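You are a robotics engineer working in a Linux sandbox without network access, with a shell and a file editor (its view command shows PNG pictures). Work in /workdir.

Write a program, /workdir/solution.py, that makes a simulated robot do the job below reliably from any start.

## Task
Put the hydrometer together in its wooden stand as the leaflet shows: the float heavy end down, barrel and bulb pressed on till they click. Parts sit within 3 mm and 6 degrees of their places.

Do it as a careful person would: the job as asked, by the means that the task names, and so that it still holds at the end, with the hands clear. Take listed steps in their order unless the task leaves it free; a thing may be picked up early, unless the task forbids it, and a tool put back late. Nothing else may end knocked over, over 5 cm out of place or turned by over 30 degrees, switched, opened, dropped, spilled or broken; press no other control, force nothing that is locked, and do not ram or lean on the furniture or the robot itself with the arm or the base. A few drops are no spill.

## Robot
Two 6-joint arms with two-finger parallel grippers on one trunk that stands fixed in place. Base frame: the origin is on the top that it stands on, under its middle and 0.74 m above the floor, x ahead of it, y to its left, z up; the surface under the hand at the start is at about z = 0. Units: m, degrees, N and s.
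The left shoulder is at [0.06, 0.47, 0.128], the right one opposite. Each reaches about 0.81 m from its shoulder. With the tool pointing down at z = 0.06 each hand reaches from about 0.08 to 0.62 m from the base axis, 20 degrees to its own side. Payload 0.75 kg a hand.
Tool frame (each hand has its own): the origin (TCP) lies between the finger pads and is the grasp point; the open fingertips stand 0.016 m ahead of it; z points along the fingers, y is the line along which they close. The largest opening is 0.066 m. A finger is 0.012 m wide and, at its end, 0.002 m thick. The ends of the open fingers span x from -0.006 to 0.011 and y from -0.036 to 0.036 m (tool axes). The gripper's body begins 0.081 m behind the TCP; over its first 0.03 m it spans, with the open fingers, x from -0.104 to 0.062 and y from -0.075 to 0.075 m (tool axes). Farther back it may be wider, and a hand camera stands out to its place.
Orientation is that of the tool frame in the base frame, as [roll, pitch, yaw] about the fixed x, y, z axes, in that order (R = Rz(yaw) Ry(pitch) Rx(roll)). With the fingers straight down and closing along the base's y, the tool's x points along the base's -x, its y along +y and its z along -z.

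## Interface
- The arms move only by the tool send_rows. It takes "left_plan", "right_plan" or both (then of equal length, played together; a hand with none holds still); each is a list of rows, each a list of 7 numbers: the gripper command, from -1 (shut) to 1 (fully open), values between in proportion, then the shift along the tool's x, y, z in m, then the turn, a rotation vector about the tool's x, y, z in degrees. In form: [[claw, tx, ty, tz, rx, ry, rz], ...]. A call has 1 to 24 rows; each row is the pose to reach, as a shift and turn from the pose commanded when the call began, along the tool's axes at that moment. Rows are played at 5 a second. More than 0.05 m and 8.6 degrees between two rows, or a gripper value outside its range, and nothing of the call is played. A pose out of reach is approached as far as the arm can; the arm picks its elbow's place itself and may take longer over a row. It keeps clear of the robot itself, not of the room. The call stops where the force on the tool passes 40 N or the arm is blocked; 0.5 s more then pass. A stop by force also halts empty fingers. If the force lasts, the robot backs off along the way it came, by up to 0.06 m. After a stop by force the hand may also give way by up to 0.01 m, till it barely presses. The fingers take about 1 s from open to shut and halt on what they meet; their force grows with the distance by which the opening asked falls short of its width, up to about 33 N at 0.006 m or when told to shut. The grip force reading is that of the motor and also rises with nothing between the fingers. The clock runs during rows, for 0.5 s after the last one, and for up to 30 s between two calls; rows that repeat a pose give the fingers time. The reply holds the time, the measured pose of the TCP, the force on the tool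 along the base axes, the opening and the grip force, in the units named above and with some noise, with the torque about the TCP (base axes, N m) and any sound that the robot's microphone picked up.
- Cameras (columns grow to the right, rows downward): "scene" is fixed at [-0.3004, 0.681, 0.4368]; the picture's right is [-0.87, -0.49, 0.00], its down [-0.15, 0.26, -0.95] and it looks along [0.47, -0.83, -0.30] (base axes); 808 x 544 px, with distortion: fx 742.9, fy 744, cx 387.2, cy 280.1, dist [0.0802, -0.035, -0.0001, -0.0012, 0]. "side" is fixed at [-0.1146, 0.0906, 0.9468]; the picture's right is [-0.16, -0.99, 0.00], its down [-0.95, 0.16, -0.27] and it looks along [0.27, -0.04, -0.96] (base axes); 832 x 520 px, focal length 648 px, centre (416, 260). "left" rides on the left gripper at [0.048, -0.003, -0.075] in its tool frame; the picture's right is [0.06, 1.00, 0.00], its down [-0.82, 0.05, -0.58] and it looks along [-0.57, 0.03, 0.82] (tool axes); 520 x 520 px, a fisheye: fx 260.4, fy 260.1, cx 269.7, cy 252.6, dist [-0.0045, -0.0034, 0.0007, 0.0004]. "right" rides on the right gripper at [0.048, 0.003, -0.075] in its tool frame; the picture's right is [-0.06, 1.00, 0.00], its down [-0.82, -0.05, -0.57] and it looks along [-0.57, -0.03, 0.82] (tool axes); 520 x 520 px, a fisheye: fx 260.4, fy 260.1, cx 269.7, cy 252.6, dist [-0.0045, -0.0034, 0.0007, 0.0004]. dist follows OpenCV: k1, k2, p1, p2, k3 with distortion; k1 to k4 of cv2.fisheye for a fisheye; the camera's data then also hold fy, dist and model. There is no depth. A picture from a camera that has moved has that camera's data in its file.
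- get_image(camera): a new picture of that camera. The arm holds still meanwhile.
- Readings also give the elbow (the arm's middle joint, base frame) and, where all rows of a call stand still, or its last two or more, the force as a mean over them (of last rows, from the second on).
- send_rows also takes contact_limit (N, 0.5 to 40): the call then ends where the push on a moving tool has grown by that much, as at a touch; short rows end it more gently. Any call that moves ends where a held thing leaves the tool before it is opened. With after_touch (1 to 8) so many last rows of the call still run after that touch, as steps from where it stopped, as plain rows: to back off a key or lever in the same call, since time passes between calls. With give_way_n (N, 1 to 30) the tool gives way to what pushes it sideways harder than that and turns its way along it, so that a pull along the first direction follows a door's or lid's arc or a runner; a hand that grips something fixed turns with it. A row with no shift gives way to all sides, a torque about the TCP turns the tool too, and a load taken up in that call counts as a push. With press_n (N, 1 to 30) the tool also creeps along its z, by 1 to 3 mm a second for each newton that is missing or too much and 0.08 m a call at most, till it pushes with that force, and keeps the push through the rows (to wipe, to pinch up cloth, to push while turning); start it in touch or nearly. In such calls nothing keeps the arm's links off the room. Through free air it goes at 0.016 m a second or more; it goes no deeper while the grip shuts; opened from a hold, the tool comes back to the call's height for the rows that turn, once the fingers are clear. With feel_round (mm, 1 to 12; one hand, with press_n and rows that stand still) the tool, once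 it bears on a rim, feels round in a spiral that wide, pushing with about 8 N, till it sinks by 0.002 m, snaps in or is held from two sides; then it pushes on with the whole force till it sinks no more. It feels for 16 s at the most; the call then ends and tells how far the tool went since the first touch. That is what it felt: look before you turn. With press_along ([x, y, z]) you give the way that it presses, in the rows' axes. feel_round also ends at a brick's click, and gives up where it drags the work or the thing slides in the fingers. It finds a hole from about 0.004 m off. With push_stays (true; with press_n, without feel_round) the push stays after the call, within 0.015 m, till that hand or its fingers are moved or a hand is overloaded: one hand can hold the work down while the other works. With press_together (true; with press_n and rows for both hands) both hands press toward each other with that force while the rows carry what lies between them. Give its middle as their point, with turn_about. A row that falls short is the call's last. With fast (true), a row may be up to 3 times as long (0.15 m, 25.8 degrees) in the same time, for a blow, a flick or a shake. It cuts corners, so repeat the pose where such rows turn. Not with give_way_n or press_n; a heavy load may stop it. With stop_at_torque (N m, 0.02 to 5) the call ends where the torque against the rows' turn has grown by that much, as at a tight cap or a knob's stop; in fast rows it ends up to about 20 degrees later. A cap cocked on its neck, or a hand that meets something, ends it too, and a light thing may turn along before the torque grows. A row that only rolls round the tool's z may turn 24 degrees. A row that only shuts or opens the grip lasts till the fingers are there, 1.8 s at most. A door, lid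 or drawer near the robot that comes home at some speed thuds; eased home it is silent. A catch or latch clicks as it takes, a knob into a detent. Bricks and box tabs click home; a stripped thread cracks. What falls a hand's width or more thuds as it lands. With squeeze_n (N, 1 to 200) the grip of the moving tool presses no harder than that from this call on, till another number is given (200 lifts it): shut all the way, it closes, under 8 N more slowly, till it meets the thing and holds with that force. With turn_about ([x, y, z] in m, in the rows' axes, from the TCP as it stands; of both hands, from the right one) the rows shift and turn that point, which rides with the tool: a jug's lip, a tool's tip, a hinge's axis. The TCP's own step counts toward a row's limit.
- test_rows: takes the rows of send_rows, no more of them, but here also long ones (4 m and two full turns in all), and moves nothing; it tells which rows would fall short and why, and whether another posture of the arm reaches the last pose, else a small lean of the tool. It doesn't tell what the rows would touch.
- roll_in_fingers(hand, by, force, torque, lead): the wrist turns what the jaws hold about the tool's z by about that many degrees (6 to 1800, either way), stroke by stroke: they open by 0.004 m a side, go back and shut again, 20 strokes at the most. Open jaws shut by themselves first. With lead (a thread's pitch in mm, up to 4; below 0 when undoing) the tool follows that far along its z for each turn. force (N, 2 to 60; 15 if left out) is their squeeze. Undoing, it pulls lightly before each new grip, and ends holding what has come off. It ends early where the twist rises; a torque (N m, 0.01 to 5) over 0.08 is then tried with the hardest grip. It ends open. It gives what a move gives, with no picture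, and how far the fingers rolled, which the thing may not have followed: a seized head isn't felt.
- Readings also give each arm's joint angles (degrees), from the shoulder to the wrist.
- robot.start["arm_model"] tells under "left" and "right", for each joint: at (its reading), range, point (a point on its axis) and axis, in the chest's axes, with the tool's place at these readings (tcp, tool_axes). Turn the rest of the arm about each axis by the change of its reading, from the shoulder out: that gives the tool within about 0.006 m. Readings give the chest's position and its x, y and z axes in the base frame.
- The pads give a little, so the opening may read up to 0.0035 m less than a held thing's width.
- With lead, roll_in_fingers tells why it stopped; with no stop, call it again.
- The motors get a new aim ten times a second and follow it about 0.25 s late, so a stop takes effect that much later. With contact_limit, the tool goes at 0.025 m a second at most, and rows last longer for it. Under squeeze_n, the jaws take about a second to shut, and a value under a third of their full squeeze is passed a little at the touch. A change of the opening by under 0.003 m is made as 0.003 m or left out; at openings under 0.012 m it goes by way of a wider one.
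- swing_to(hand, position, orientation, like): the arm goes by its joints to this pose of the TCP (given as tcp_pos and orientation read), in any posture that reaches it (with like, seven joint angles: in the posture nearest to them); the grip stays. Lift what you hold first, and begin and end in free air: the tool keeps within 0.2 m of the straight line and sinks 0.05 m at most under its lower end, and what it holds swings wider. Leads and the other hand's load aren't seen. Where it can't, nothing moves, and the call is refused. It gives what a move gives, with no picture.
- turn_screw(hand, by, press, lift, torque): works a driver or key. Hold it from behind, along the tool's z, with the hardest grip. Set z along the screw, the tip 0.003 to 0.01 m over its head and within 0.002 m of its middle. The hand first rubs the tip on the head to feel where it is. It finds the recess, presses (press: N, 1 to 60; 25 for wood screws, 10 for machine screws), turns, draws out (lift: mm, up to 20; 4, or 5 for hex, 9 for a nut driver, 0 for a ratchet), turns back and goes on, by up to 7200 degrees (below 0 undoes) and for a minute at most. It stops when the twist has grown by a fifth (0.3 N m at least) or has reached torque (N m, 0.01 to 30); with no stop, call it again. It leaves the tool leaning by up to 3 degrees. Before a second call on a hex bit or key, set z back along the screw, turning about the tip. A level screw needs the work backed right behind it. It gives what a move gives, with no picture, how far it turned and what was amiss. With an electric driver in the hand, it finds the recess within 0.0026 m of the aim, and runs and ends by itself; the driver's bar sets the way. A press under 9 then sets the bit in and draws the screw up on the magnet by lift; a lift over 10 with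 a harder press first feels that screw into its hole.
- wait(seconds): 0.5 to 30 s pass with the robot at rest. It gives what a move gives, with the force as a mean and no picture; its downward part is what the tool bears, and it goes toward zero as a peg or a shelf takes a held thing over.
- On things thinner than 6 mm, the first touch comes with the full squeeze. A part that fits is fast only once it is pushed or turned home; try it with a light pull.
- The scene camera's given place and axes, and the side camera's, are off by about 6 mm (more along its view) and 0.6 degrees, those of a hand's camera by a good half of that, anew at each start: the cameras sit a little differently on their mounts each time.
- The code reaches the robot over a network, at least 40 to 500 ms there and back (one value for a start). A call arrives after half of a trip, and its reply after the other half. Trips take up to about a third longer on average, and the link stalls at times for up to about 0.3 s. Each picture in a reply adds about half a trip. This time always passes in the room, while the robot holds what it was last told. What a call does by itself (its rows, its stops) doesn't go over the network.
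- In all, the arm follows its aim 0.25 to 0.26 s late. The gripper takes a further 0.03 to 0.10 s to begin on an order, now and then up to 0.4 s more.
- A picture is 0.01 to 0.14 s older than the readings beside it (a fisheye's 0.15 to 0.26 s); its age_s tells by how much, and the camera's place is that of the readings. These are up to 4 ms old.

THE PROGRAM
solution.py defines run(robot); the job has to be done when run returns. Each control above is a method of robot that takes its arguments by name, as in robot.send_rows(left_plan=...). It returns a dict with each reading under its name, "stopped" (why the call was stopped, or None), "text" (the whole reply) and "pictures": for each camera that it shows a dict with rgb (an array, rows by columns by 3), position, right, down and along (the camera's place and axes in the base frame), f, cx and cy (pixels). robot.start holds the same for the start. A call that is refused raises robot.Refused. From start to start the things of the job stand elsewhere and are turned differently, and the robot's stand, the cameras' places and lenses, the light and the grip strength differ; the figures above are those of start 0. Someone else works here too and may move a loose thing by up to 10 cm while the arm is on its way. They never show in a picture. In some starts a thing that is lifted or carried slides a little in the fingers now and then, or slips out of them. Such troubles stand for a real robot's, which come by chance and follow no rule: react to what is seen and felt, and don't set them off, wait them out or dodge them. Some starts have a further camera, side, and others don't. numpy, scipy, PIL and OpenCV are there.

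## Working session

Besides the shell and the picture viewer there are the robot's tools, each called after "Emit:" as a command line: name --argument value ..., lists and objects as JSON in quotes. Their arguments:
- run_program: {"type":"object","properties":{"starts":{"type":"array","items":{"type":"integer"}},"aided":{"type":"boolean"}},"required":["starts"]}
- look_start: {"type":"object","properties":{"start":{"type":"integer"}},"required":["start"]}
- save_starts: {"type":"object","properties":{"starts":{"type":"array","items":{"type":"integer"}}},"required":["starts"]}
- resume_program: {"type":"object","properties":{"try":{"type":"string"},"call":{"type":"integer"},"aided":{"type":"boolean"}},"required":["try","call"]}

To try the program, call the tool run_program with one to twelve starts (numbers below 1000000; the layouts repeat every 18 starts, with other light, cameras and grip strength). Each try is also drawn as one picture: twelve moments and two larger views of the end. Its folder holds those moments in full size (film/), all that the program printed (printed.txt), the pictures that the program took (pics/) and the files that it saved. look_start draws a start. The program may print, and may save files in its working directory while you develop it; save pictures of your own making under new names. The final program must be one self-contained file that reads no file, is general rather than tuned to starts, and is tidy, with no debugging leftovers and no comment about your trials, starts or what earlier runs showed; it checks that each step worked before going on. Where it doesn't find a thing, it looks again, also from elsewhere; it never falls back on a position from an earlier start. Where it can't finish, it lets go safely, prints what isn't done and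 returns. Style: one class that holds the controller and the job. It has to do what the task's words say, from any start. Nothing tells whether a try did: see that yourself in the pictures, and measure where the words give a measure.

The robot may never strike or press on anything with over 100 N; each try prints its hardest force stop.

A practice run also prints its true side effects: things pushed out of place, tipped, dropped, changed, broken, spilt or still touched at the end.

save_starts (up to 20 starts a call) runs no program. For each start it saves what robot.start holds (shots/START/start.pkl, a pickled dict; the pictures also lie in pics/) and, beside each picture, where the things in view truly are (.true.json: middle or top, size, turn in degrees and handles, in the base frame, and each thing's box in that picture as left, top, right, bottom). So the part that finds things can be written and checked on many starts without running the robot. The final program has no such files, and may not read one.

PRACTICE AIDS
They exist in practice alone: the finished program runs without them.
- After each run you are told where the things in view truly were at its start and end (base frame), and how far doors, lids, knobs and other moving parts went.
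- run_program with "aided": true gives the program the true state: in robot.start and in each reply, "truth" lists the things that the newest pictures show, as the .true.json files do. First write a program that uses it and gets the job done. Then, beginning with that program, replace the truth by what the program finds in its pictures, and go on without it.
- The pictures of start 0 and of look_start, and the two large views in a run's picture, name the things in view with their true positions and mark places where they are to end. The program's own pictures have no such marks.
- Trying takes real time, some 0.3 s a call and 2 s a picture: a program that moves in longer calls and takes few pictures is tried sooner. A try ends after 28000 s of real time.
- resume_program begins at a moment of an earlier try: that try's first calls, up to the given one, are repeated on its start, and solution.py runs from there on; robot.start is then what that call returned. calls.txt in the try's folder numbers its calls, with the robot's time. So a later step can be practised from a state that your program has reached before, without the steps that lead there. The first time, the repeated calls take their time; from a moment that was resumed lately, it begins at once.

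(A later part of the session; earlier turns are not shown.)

View /workdir/v/side0.png

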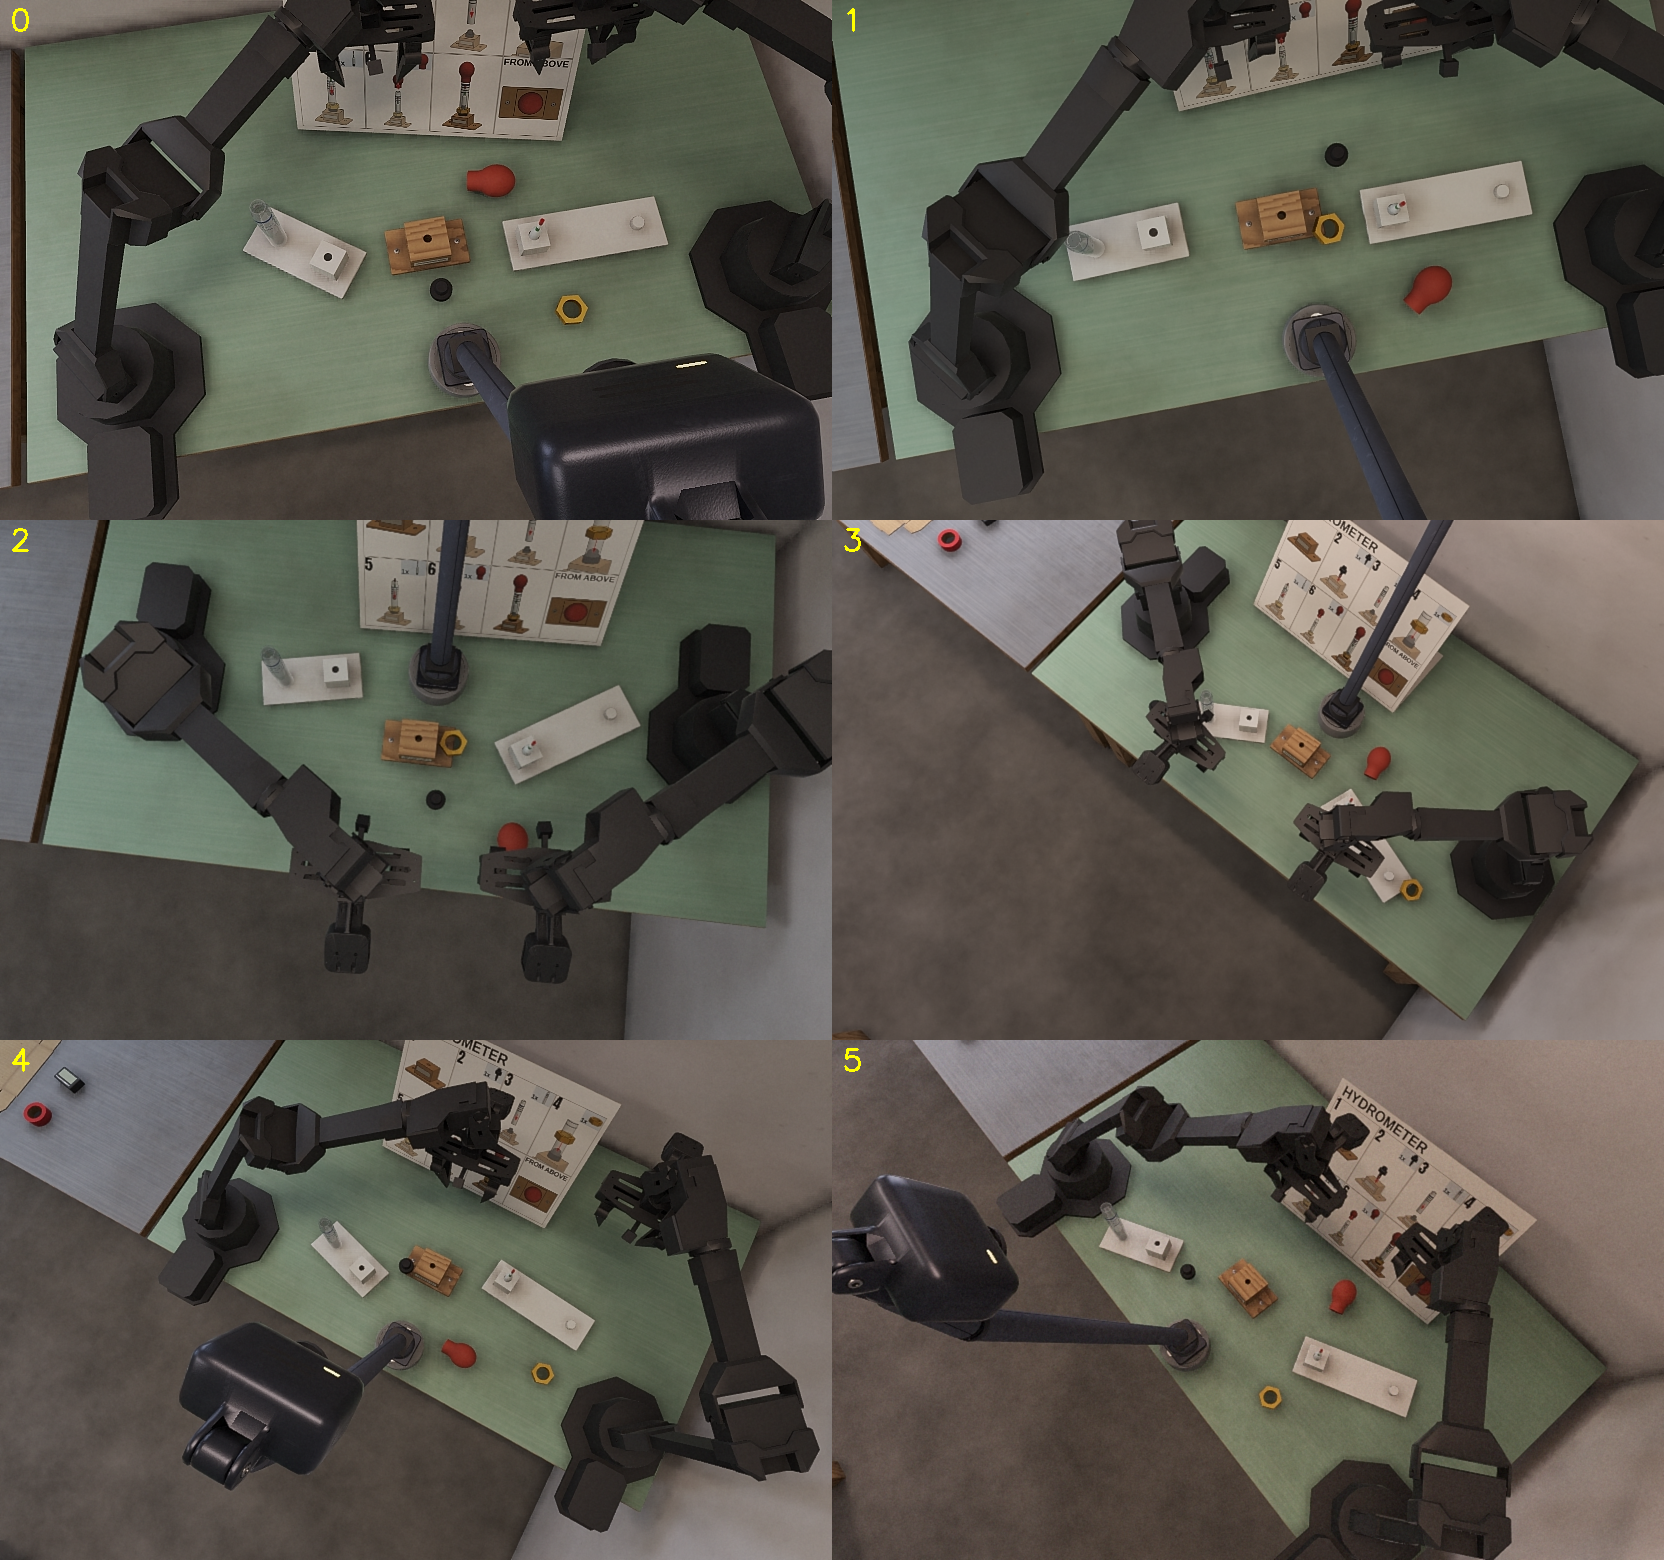

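View /workdir/v/scene0.png

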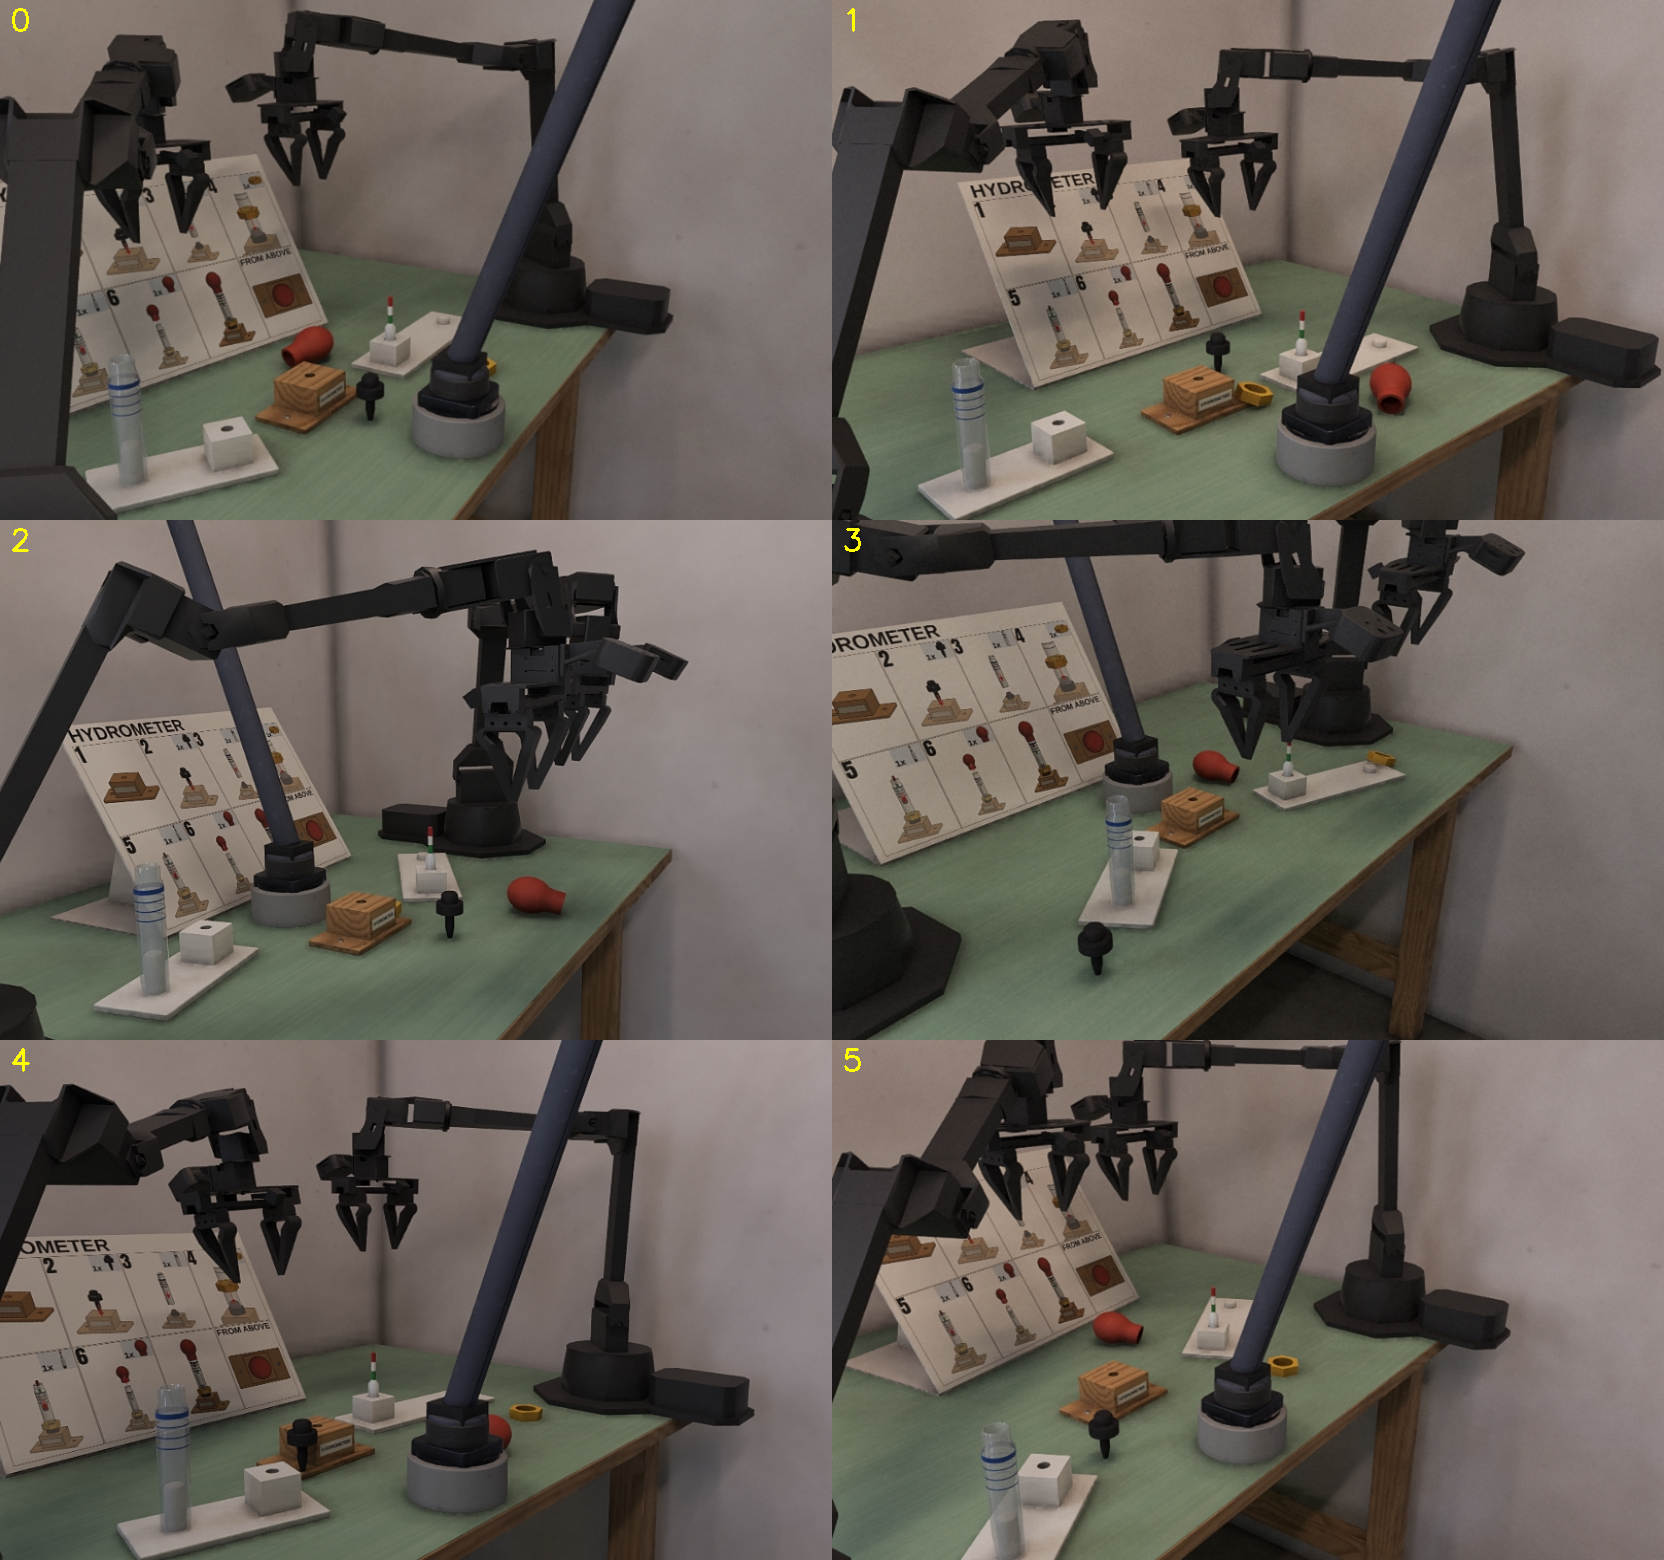

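View /workdir/v/side1.png

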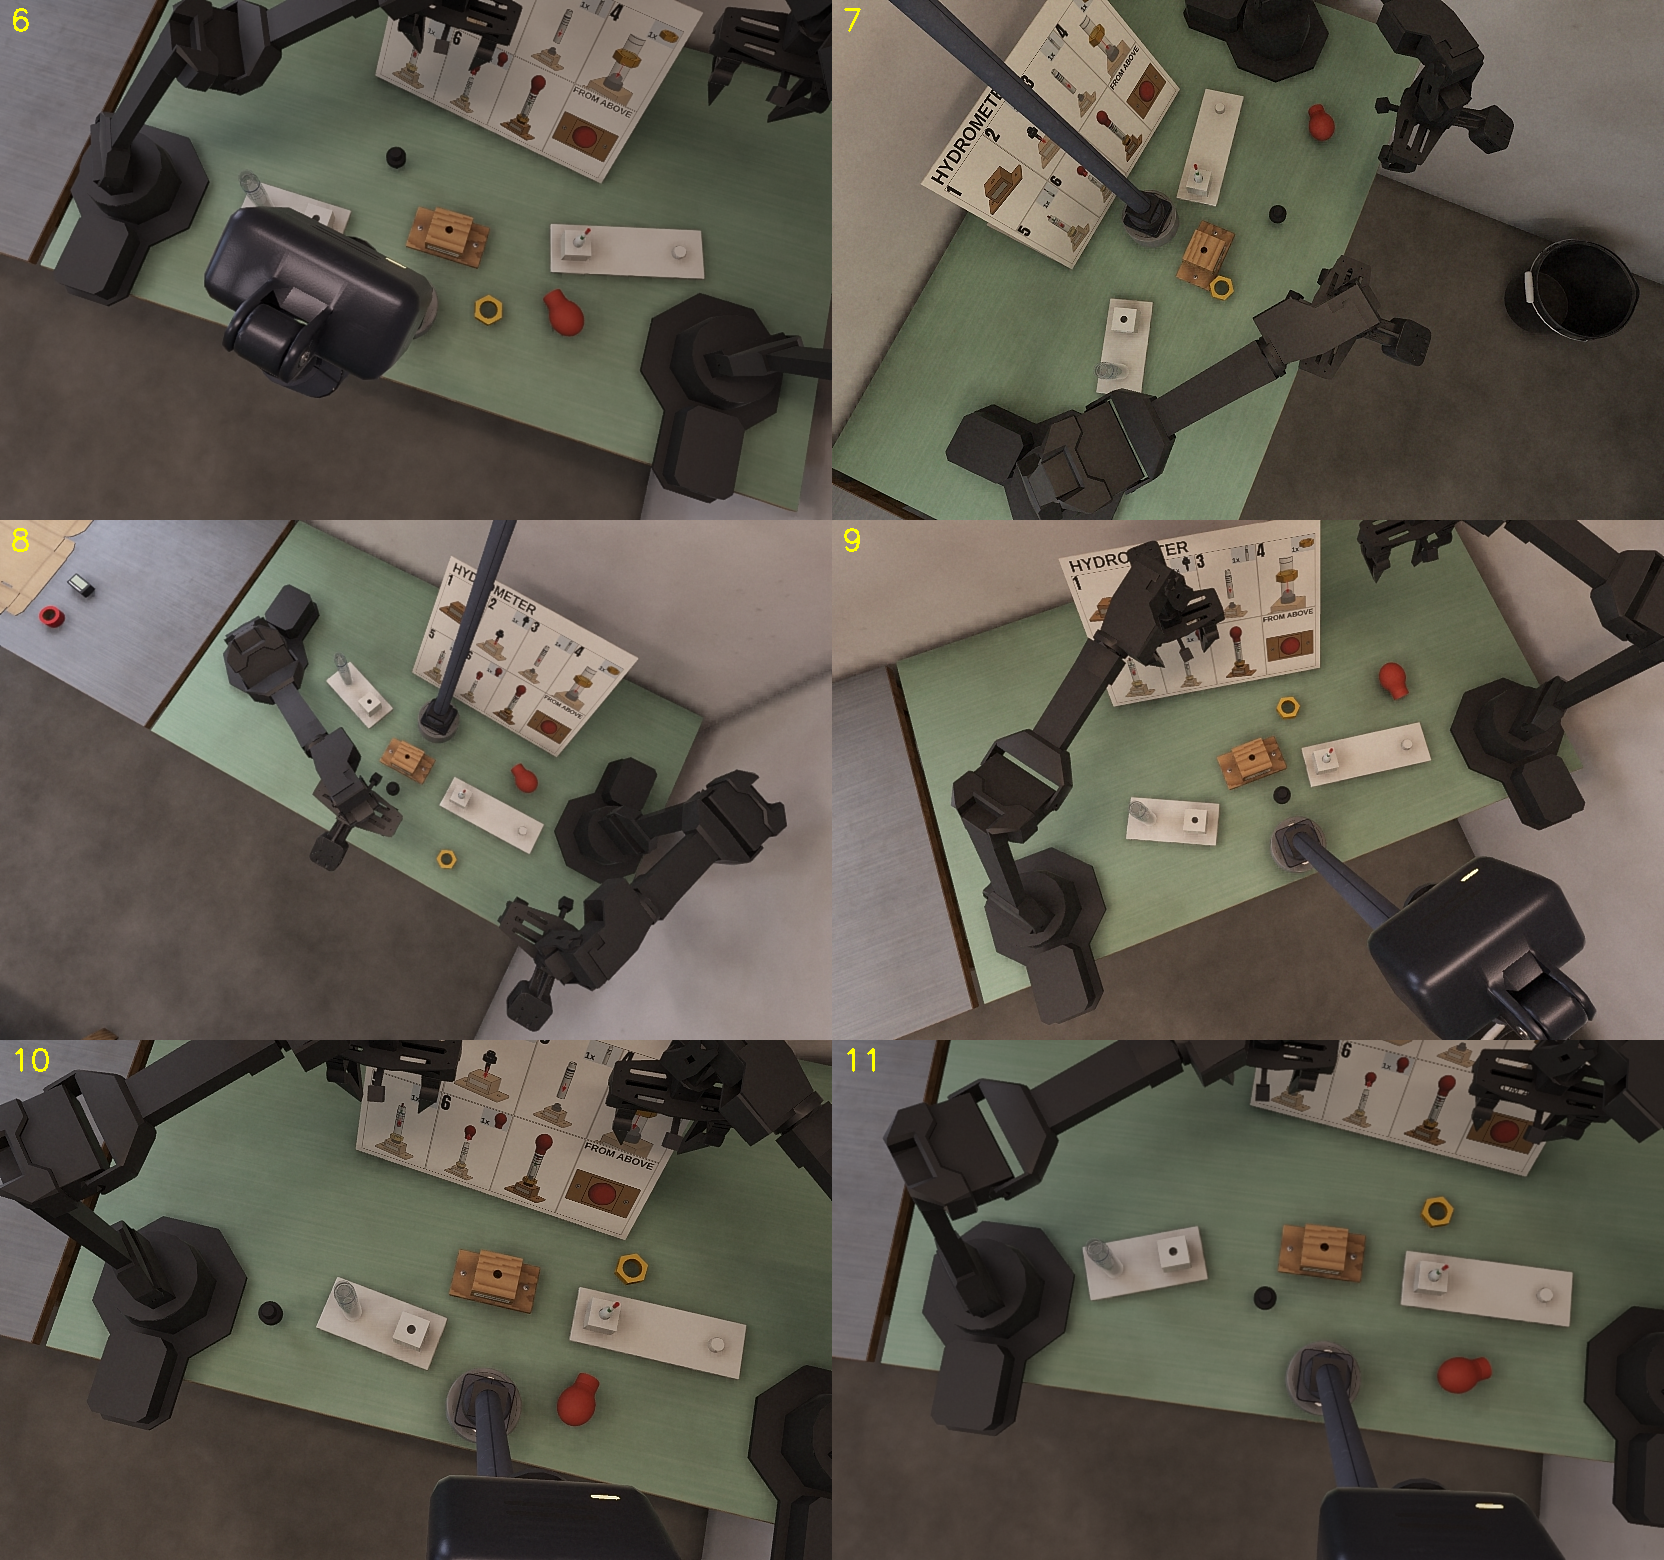

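View /workdir/v/side2.png

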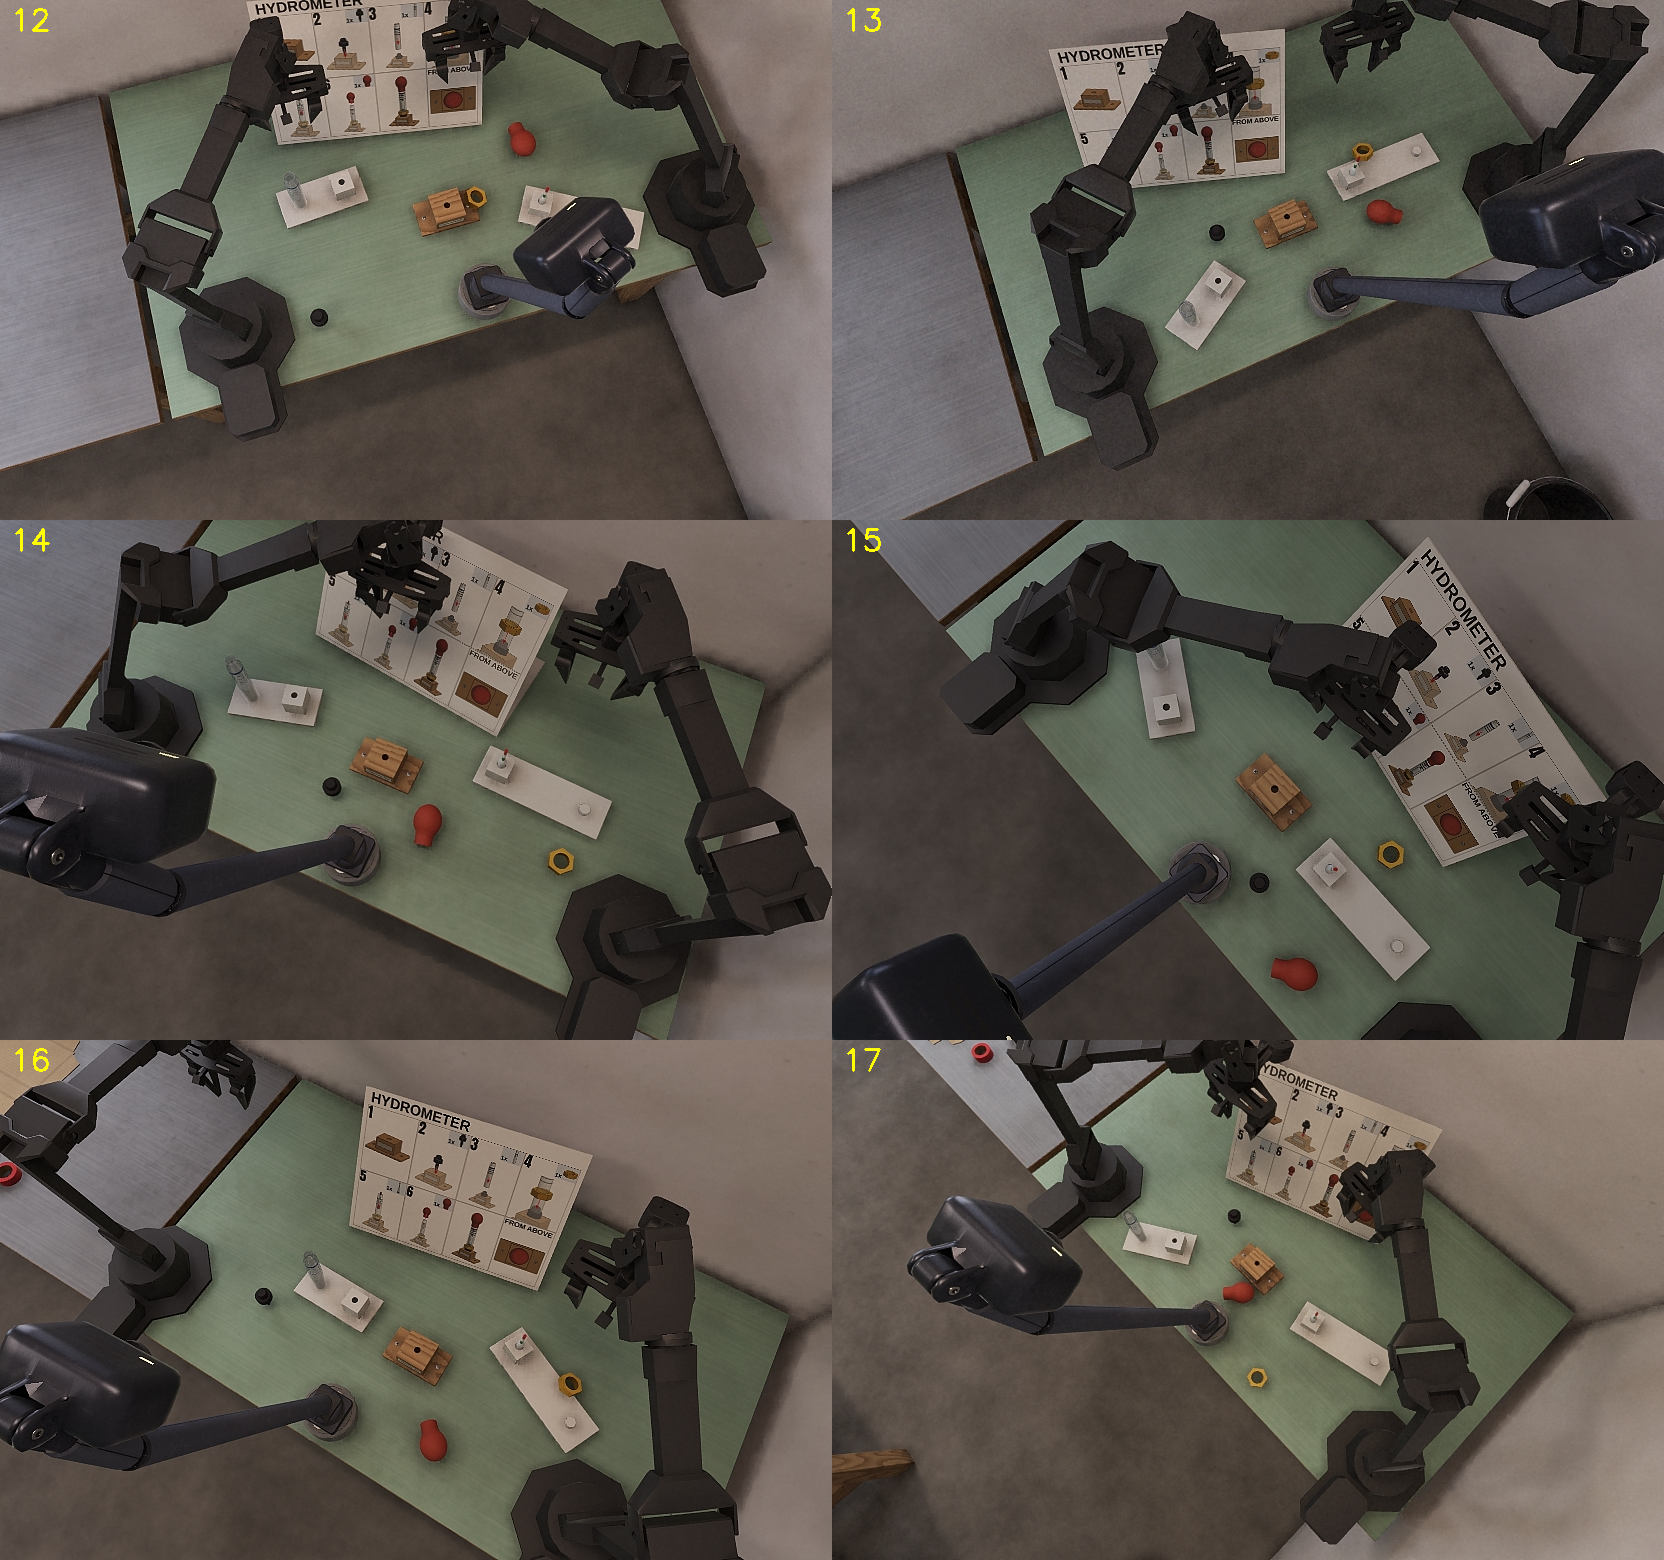

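```bash
cd /workdir; python3 - <<'E'
import pickle,cv2,numpy as np
def im(s,c): return pickle.load(open(f'shots/{s}/start.pkl','rb'))['pictures'][c]['rgb'][:,:,::-1]
a=im(3,'scene')[80:380,0:330]; a=cv2.resize(a,None,fx=3,fy=3,interpolation=cv2.INTER_CUBIC)
b=im(0,'right')[130:430,160:460][::-1,::-1]; b=cv2.resize(b,None,fx=3,fy=3,interpolation=cv2.INTER_CUBIC)
cv2.imwrite('v/a.png',np.hstack([a,b]))
E
```

```text
(no output)
```

View /workdir/v/a.png

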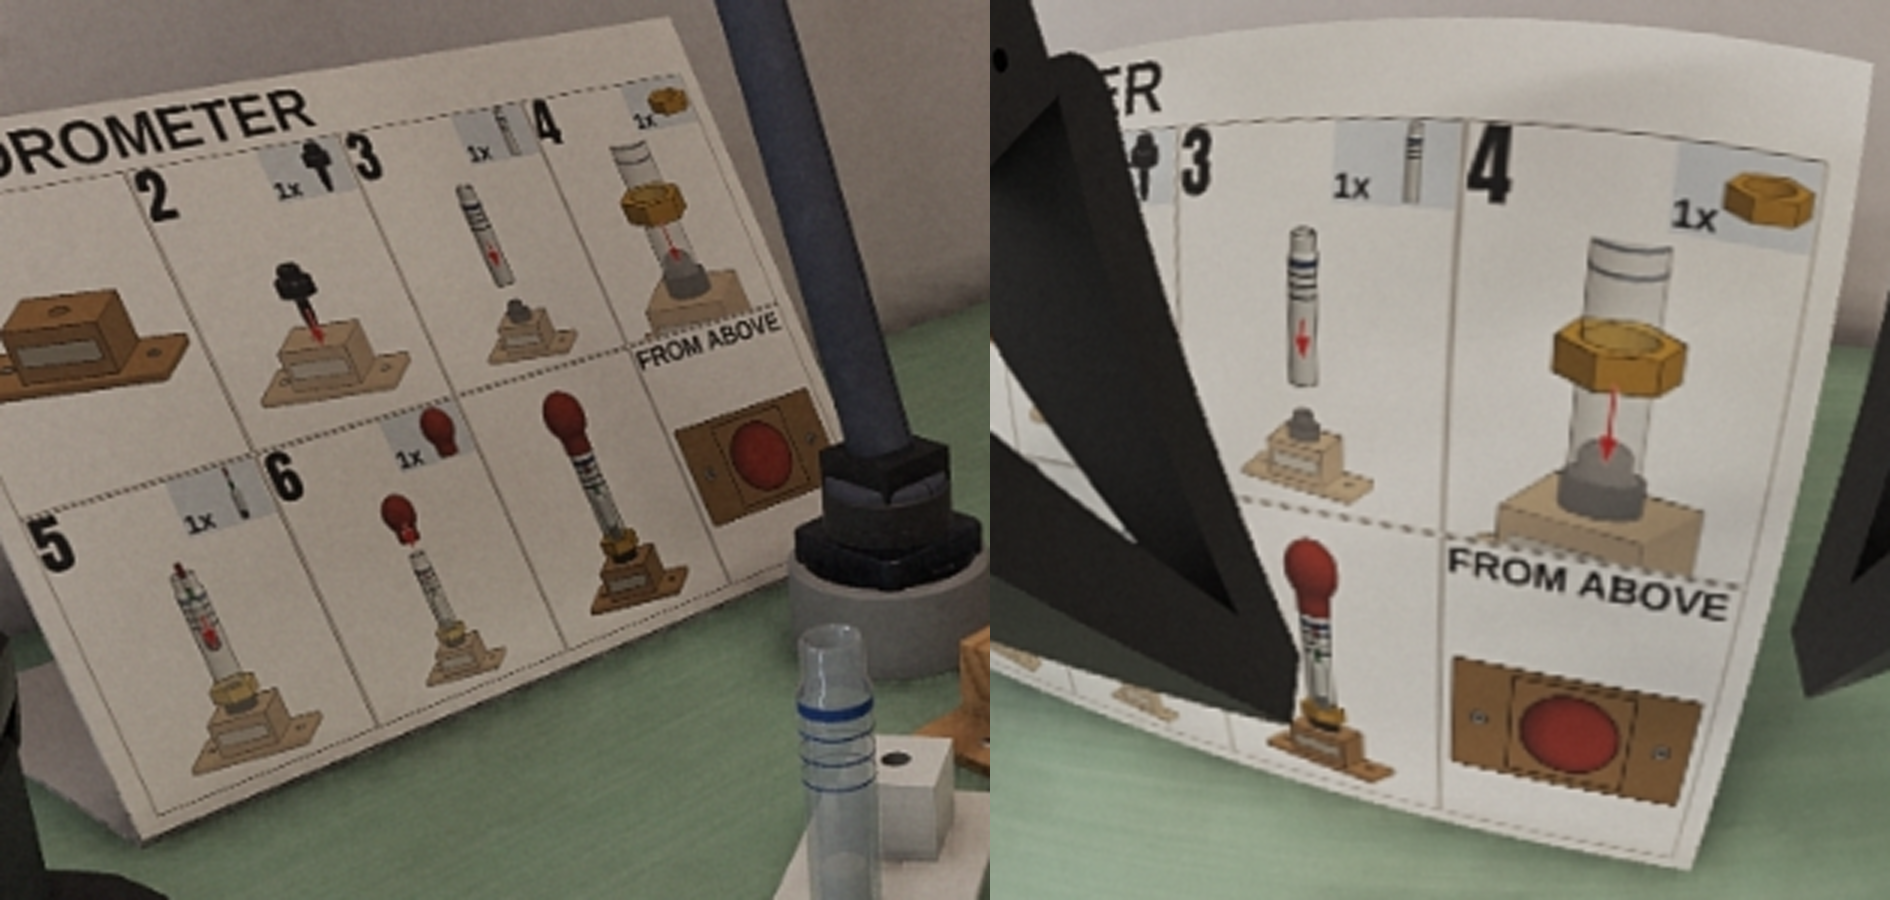

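Emit:
save_starts --starts '[18,19,20,21,22,23,24,25,26,27,28,29,30,31,32,33,34,35,500,501]'

```text
shots/18: start.pkl, pics/000_scene.true.json, pics/000_right.true.json, pics/000_left.true.json, pics/000_side.true.json
shots/19: start.pkl, pics/000_scene.true.json, pics/000_right.true.json, pics/000_left.true.json, pics/000_side.true.json
shots/20: start.pkl, pics/000_scene.true.json, pics/000_right.true.json, pics/000_left.true.json, pics/000_side.true.json
shots/21: start.pkl, pics/000_scene.true.json, pics/000_right.true.json, pics/000_left.true.json, pics/000_side.true.json
shots/22: start.pkl, pics/000_scene.true.json, pics/000_right.true.json, pics/000_left.true.json, pics/000_side.true.json
shots/23: start.pkl, pics/000_scene.true.json, pics/000_right.true.json, pics/000_left.true.json, pics/000_side.true.json
shots/24: start.pkl, pics/000_scene.true.json, pics/000_right.true.json, pics/000_left.true.json, pics/000_side.true.json
shots/25: start.pkl, pics/000_scene.true.json, pics/000_right.true.json, pics/000_left.true.json, pics/000_side.true.json
shots/26: start.pkl, pics/000_scene.true.json, pics/000_right.true.json, pics/000_left.true.json, pics/000_side.true.json
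shots/27: start.pkl, pics/000_scene.true.json, pics/000_right.true.json, pics/000_left.true.json, pics/000_side.true.json
shots/28: start.pkl, pics/000_scene.true.json, pics/000_right.true.json, pics/000_left.true.json, pics/000_side.true.json
shots/29: start.pkl, pics/000_scene.true.json, pics/000_right.true.json, pics/000_left.true.json, pics/000_side.true.json
shots/30: start.pkl, pics/000_scene.true.json, pics/000_right.true.json, pics/000_left.true.json, pics/000_side.true.json
shots/31: start.pkl, pics/000_scene.true.json, pics/000_right.true.json, pics/000_left.true.json, pics/000_side.true.json
shots/32: start.pkl, pics/000_scene.true.json, pics/000_right.true.json, pics/000_left.true.json, pics/000_side.true.json
shots/33: start.pkl, pics/000_scene.true.json, pics/000_right.true.json, pics/000_left.true.json, pics/000_side.true.json
shots/34: start.pkl, pics/000_scene.true.json, pics/000_right.true.json, pics/000_left.true.json, pics/000_side.true.json
shots/35: start.pkl, pics/000_scene.true.json, pics/000_right.true.json, pics/000_left.true.json, pics/000_side.true.json
shots/500: start.pkl, pics/000_scene.true.json, pics/000_right.true.json, pics/000_left.true.json, pics/000_side.true.json
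shots/501: start.pkl, pics/000_scene.true.json, pics/000_right.true.json, pics/000_left.true.json, pics/000_side.true.json
```

```bash
cd /workdir; python3 - <<'E'
import json,glob,pickle,numpy as np
def th(s):
    o={}
    for f in glob.glob(f'shots/{s}/pics/*.true.json'):
        for t in json.load(open(f))['things']: o[t['name']]=t
    return o
for s in list(range(18,36))+[500,501]:
    a,b=th(s),th(s%18)
    d=pickle.load(open(f'shots/{s}/start.pkl','rb'));e=pickle.load(open(f'shots/{s%18}/start.pkl','rb'))
    print(s,max(np.abs(np.array(a[n]['centre'])-b[n]['centre']).max() for n in a if n in b),d['left_tcp_pos'],e['left_tcp_pos'],[ (c,np.round(d['pictures'][c]['position']-e['pictures'][c]['position'],3).tolist(),d['pictures'][c]['f'],d['pictures'][c]['rgb'].shape[:2]) for c in ('scene','side','left')])
import cv2
def im(s,c): return pickle.load(open(f'shots/{s}/start.pkl','rb'))['pictures'][c]['rgb'][:,:,::-1]
a=im(2,'scene')[310:520,110:570]; a=cv2.resize(a,None,fx=4,fy=4,interpolation=cv2.INTER_CUBIC)
b=im(1,'scene')[310:520,110:570]; b=cv2.resize(b,None,fx=4,fy=4,interpolation=cv2.INTER_CUBIC)
cv2.imwrite('v/a.png',np.vstack([a,b]))
E
```

```text
18 0.0 [0.3472, 0.0635, 0.2248] [0.3472, 0.0611, 0.225] [('scene', [-0.221, -1.057, 0.061], 742.9, (544, 808)), ('side', [0.016, -0.144, 0.022], 553.6, (520, 832)), ('left', [-0.0, 0.002, 0.0], 260.4, (520, 520))]
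19 0.0010000000000000009 [0.3369, 0.1042, 0.2253] [0.3455, 0.0716, 0.2529] [('scene', [0.173, 0.121, 0.078], 742.9, (544, 808)), ('side', [-0.209, -0.002, -0.044], 714.3, (520, 832)), ('left', [-0.009, 0.032, -0.027], 260.4, (520, 520))]
20 0.0 [0.3626, 0.206, 0.2257] [0.3228, 0.1417, 0.2255] [('scene', [0.089, 0.076, 0.061], 742.9, (544, 808)), ('side', [0.081, 0.179, -0.045], 596.8, (520, 832)), ('left', [0.04, 0.064, 0.0], 260.4, (520, 520))]
21 0.0 [0.3082, 0.1725, 0.2849] [0.3094, 0.1703, 0.2664] [('scene', [-0.072, -0.083, -0.142], 742.9, (544, 808)), ('side', [-0.242, -0.288, -0.297], 523.5, (520, 832)), ('left', [-0.0, 0.003, 0.019], 260.4, (520, 520))]
22 0.0010000000000000009 [0.3492, 0.047, 0.2245] [0.2881, 0.0143, 0.2247] [('scene', [0.443, 0.132, 0.217], 742.9, (544, 808)), ('side', [0.055, 0.052, 0.013], 540.6, (520, 832)), ('left', [0.061, 0.033, -0.0], 260.4, (520, 520))]
23 0.0 [0.2873, 0.0201, 0.2246] [0.2876, 0.0209, 0.2582] [('scene', [0.121, 0.121, -0.089], 742.9, (544, 808)), ('side', [0.411, 0.194, 0.005], 474.5, (520, 832)), ('left', [0.0, -0.001, -0.033], 260.4, (520, 520))]
24 0.0 [0.3952, 0.4696, 0.2031] [0.2873, 0.0303, 0.2616] [('scene', [-0.562, -1.608, -0.103], 664.6, (544, 808)), ('side', [0.086, 0.2, 0.128], 599.9, (520, 832)), ('left', [0.108, 0.441, -0.058], 260.4, (520, 520))]
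25 0.0 [0.3525, 0.2225, 0.2264] [0.361, 0.2089, 0.226] [('scene', [0.018, 0.008, 0.001], 742.9, (544, 808)), ('side', [0.175, 0.096, -0.019], 624.2, (520, 832)), ('left', [-0.008, 0.013, 0.0], 260.4, (520, 520))]
26 0.0 [0.2708, 0.2273, 0.3225] [0.326, 0.3287, 0.3055] [('scene', [0.082, -0.362, 0.13], 742.9, (544, 808)), ('side', [-0.239, -0.389, -0.046], 592.2, (520, 832)), ('left', [-0.056, -0.101, 0.017], 260.4, (520, 520))]
27 0.0010000000000000009 [0.2869, 0.0235, 0.2247] [0.3417, 0.086, 0.2252] [('scene', [0.248, 0.132, -0.024], 742.9, (544, 808)), ('side', [-0.03, -0.146, 0.005], 637.1, (520, 832)), ('left', [-0.055, -0.062, -0.001], 260.4, (520, 520))]
28 0.0 [0.2978, 0.1905, 0.2946] [0.2957, 0.194, 0.2692] [('scene', [0.702, 0.098, -0.102], 742.9, (544, 808)), ('side', [0.004, 0.304, -0.055], 482.0, (520, 832)), ('left', [0.002, -0.003, 0.025], 260.4, (520, 520))]
29 0.0010000000000000009 [0.3169, 0.1546, 0.2266] [0.3252, 0.1361, 0.2257] [('scene', [0.12, 1.168, -0.087], 742.9, (544, 808)), ('side', [-0.037, 0.144, -0.029], 477.9, (520, 832)), ('left', [-0.009, 0.018, 0.001], 260.4, (520, 520))]
30 0.0010000000000000009 [0.3531, 0.2791, 0.227] [0.328, 0.2589, 0.2568] [('scene', [0.045, -0.08, -0.07], 700.2, (544, 808)), ('side', [0.033, -0.383, -0.005], 714.3, (520, 832)), ('left', [0.026, 0.02, -0.03], 260.4, (520, 520))]
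31 0.0 [0.2693, 0.1033, 0.2794] [0.336, 0.1061, 0.2253] [('scene', [-0.035, -0.012, 0.068], 663.4, (544, 808)), ('side', [-0.044, -0.066, -0.002], 582.5, (520, 832)), ('left', [-0.067, -0.003, 0.054], 260.4, (520, 520))]
32 0.0 [0.3495, 0.0421, 0.2247] [0.3464, 0.063, 0.2248] [('scene', [0.458, 0.015, -0.05], 742.9, (544, 808)), ('side', [-0.021, -0.018, -0.011], 568.4, (520, 832)), ('left', [0.004, -0.02, -0.001], 260.4, (520, 520))]
33 0.0 [0.2881, 0.0111, 0.2246] [0.2878, 0.0158, 0.2248] [('scene', [-0.22, -1.583, -0.133], 699.4, (544, 808)), ('side', [0.002, -0.054, 0.038], 706.0, (520, 832)), ('left', [0.001, -0.005, -0.0], 260.4, (520, 520))]
34 0.0 [0.3968, 0.471, 0.276] [0.3955, 0.4705, 0.2032] [('scene', [0.018, 0.055, -0.074], 742.9, (544, 808)), ('side', [0.005, 0.255, 0.051], 701.6, (520, 832)), ('left', [0.001, 0.001, 0.073], 260.4, (520, 520))]
35 0.0 [0.3112, 0.1679, 0.2718] [0.2974, 0.192, 0.2858] [('scene', [-0.09, -0.099, 0.086], 742.9, (544, 808)), ('side', [0.072, 0.056, 0.024], 499.4, (520, 832)), ('left', [0.013, -0.025, -0.014], 260.4, (520, 520))]
500 0.0010000000000000009 [0.2847, 0.0428, 0.2704] [0.3464, 0.063, 0.2248] [('scene', [-0.33, 0.58, 0.389], 742.9, (544, 808)), ('side', [-0.012, 0.063, 0.009], 616.3, (520, 832)), ('left', [-0.061, -0.02, 0.045], 260.4, (520, 520))]
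501 0.0010000000000000009 [0.3511, 0.0336, 0.2296] [0.2878, 0.0158, 0.2248] [('scene', [-0.182, -1.516, -0.036], 704.0, (544, 808)), ('side', [-0.193, -0.106, -0.03], 618.0, (520, 832)), ('left', [0.064, 0.019, 0.005], 260.4, (520, 520))]
```

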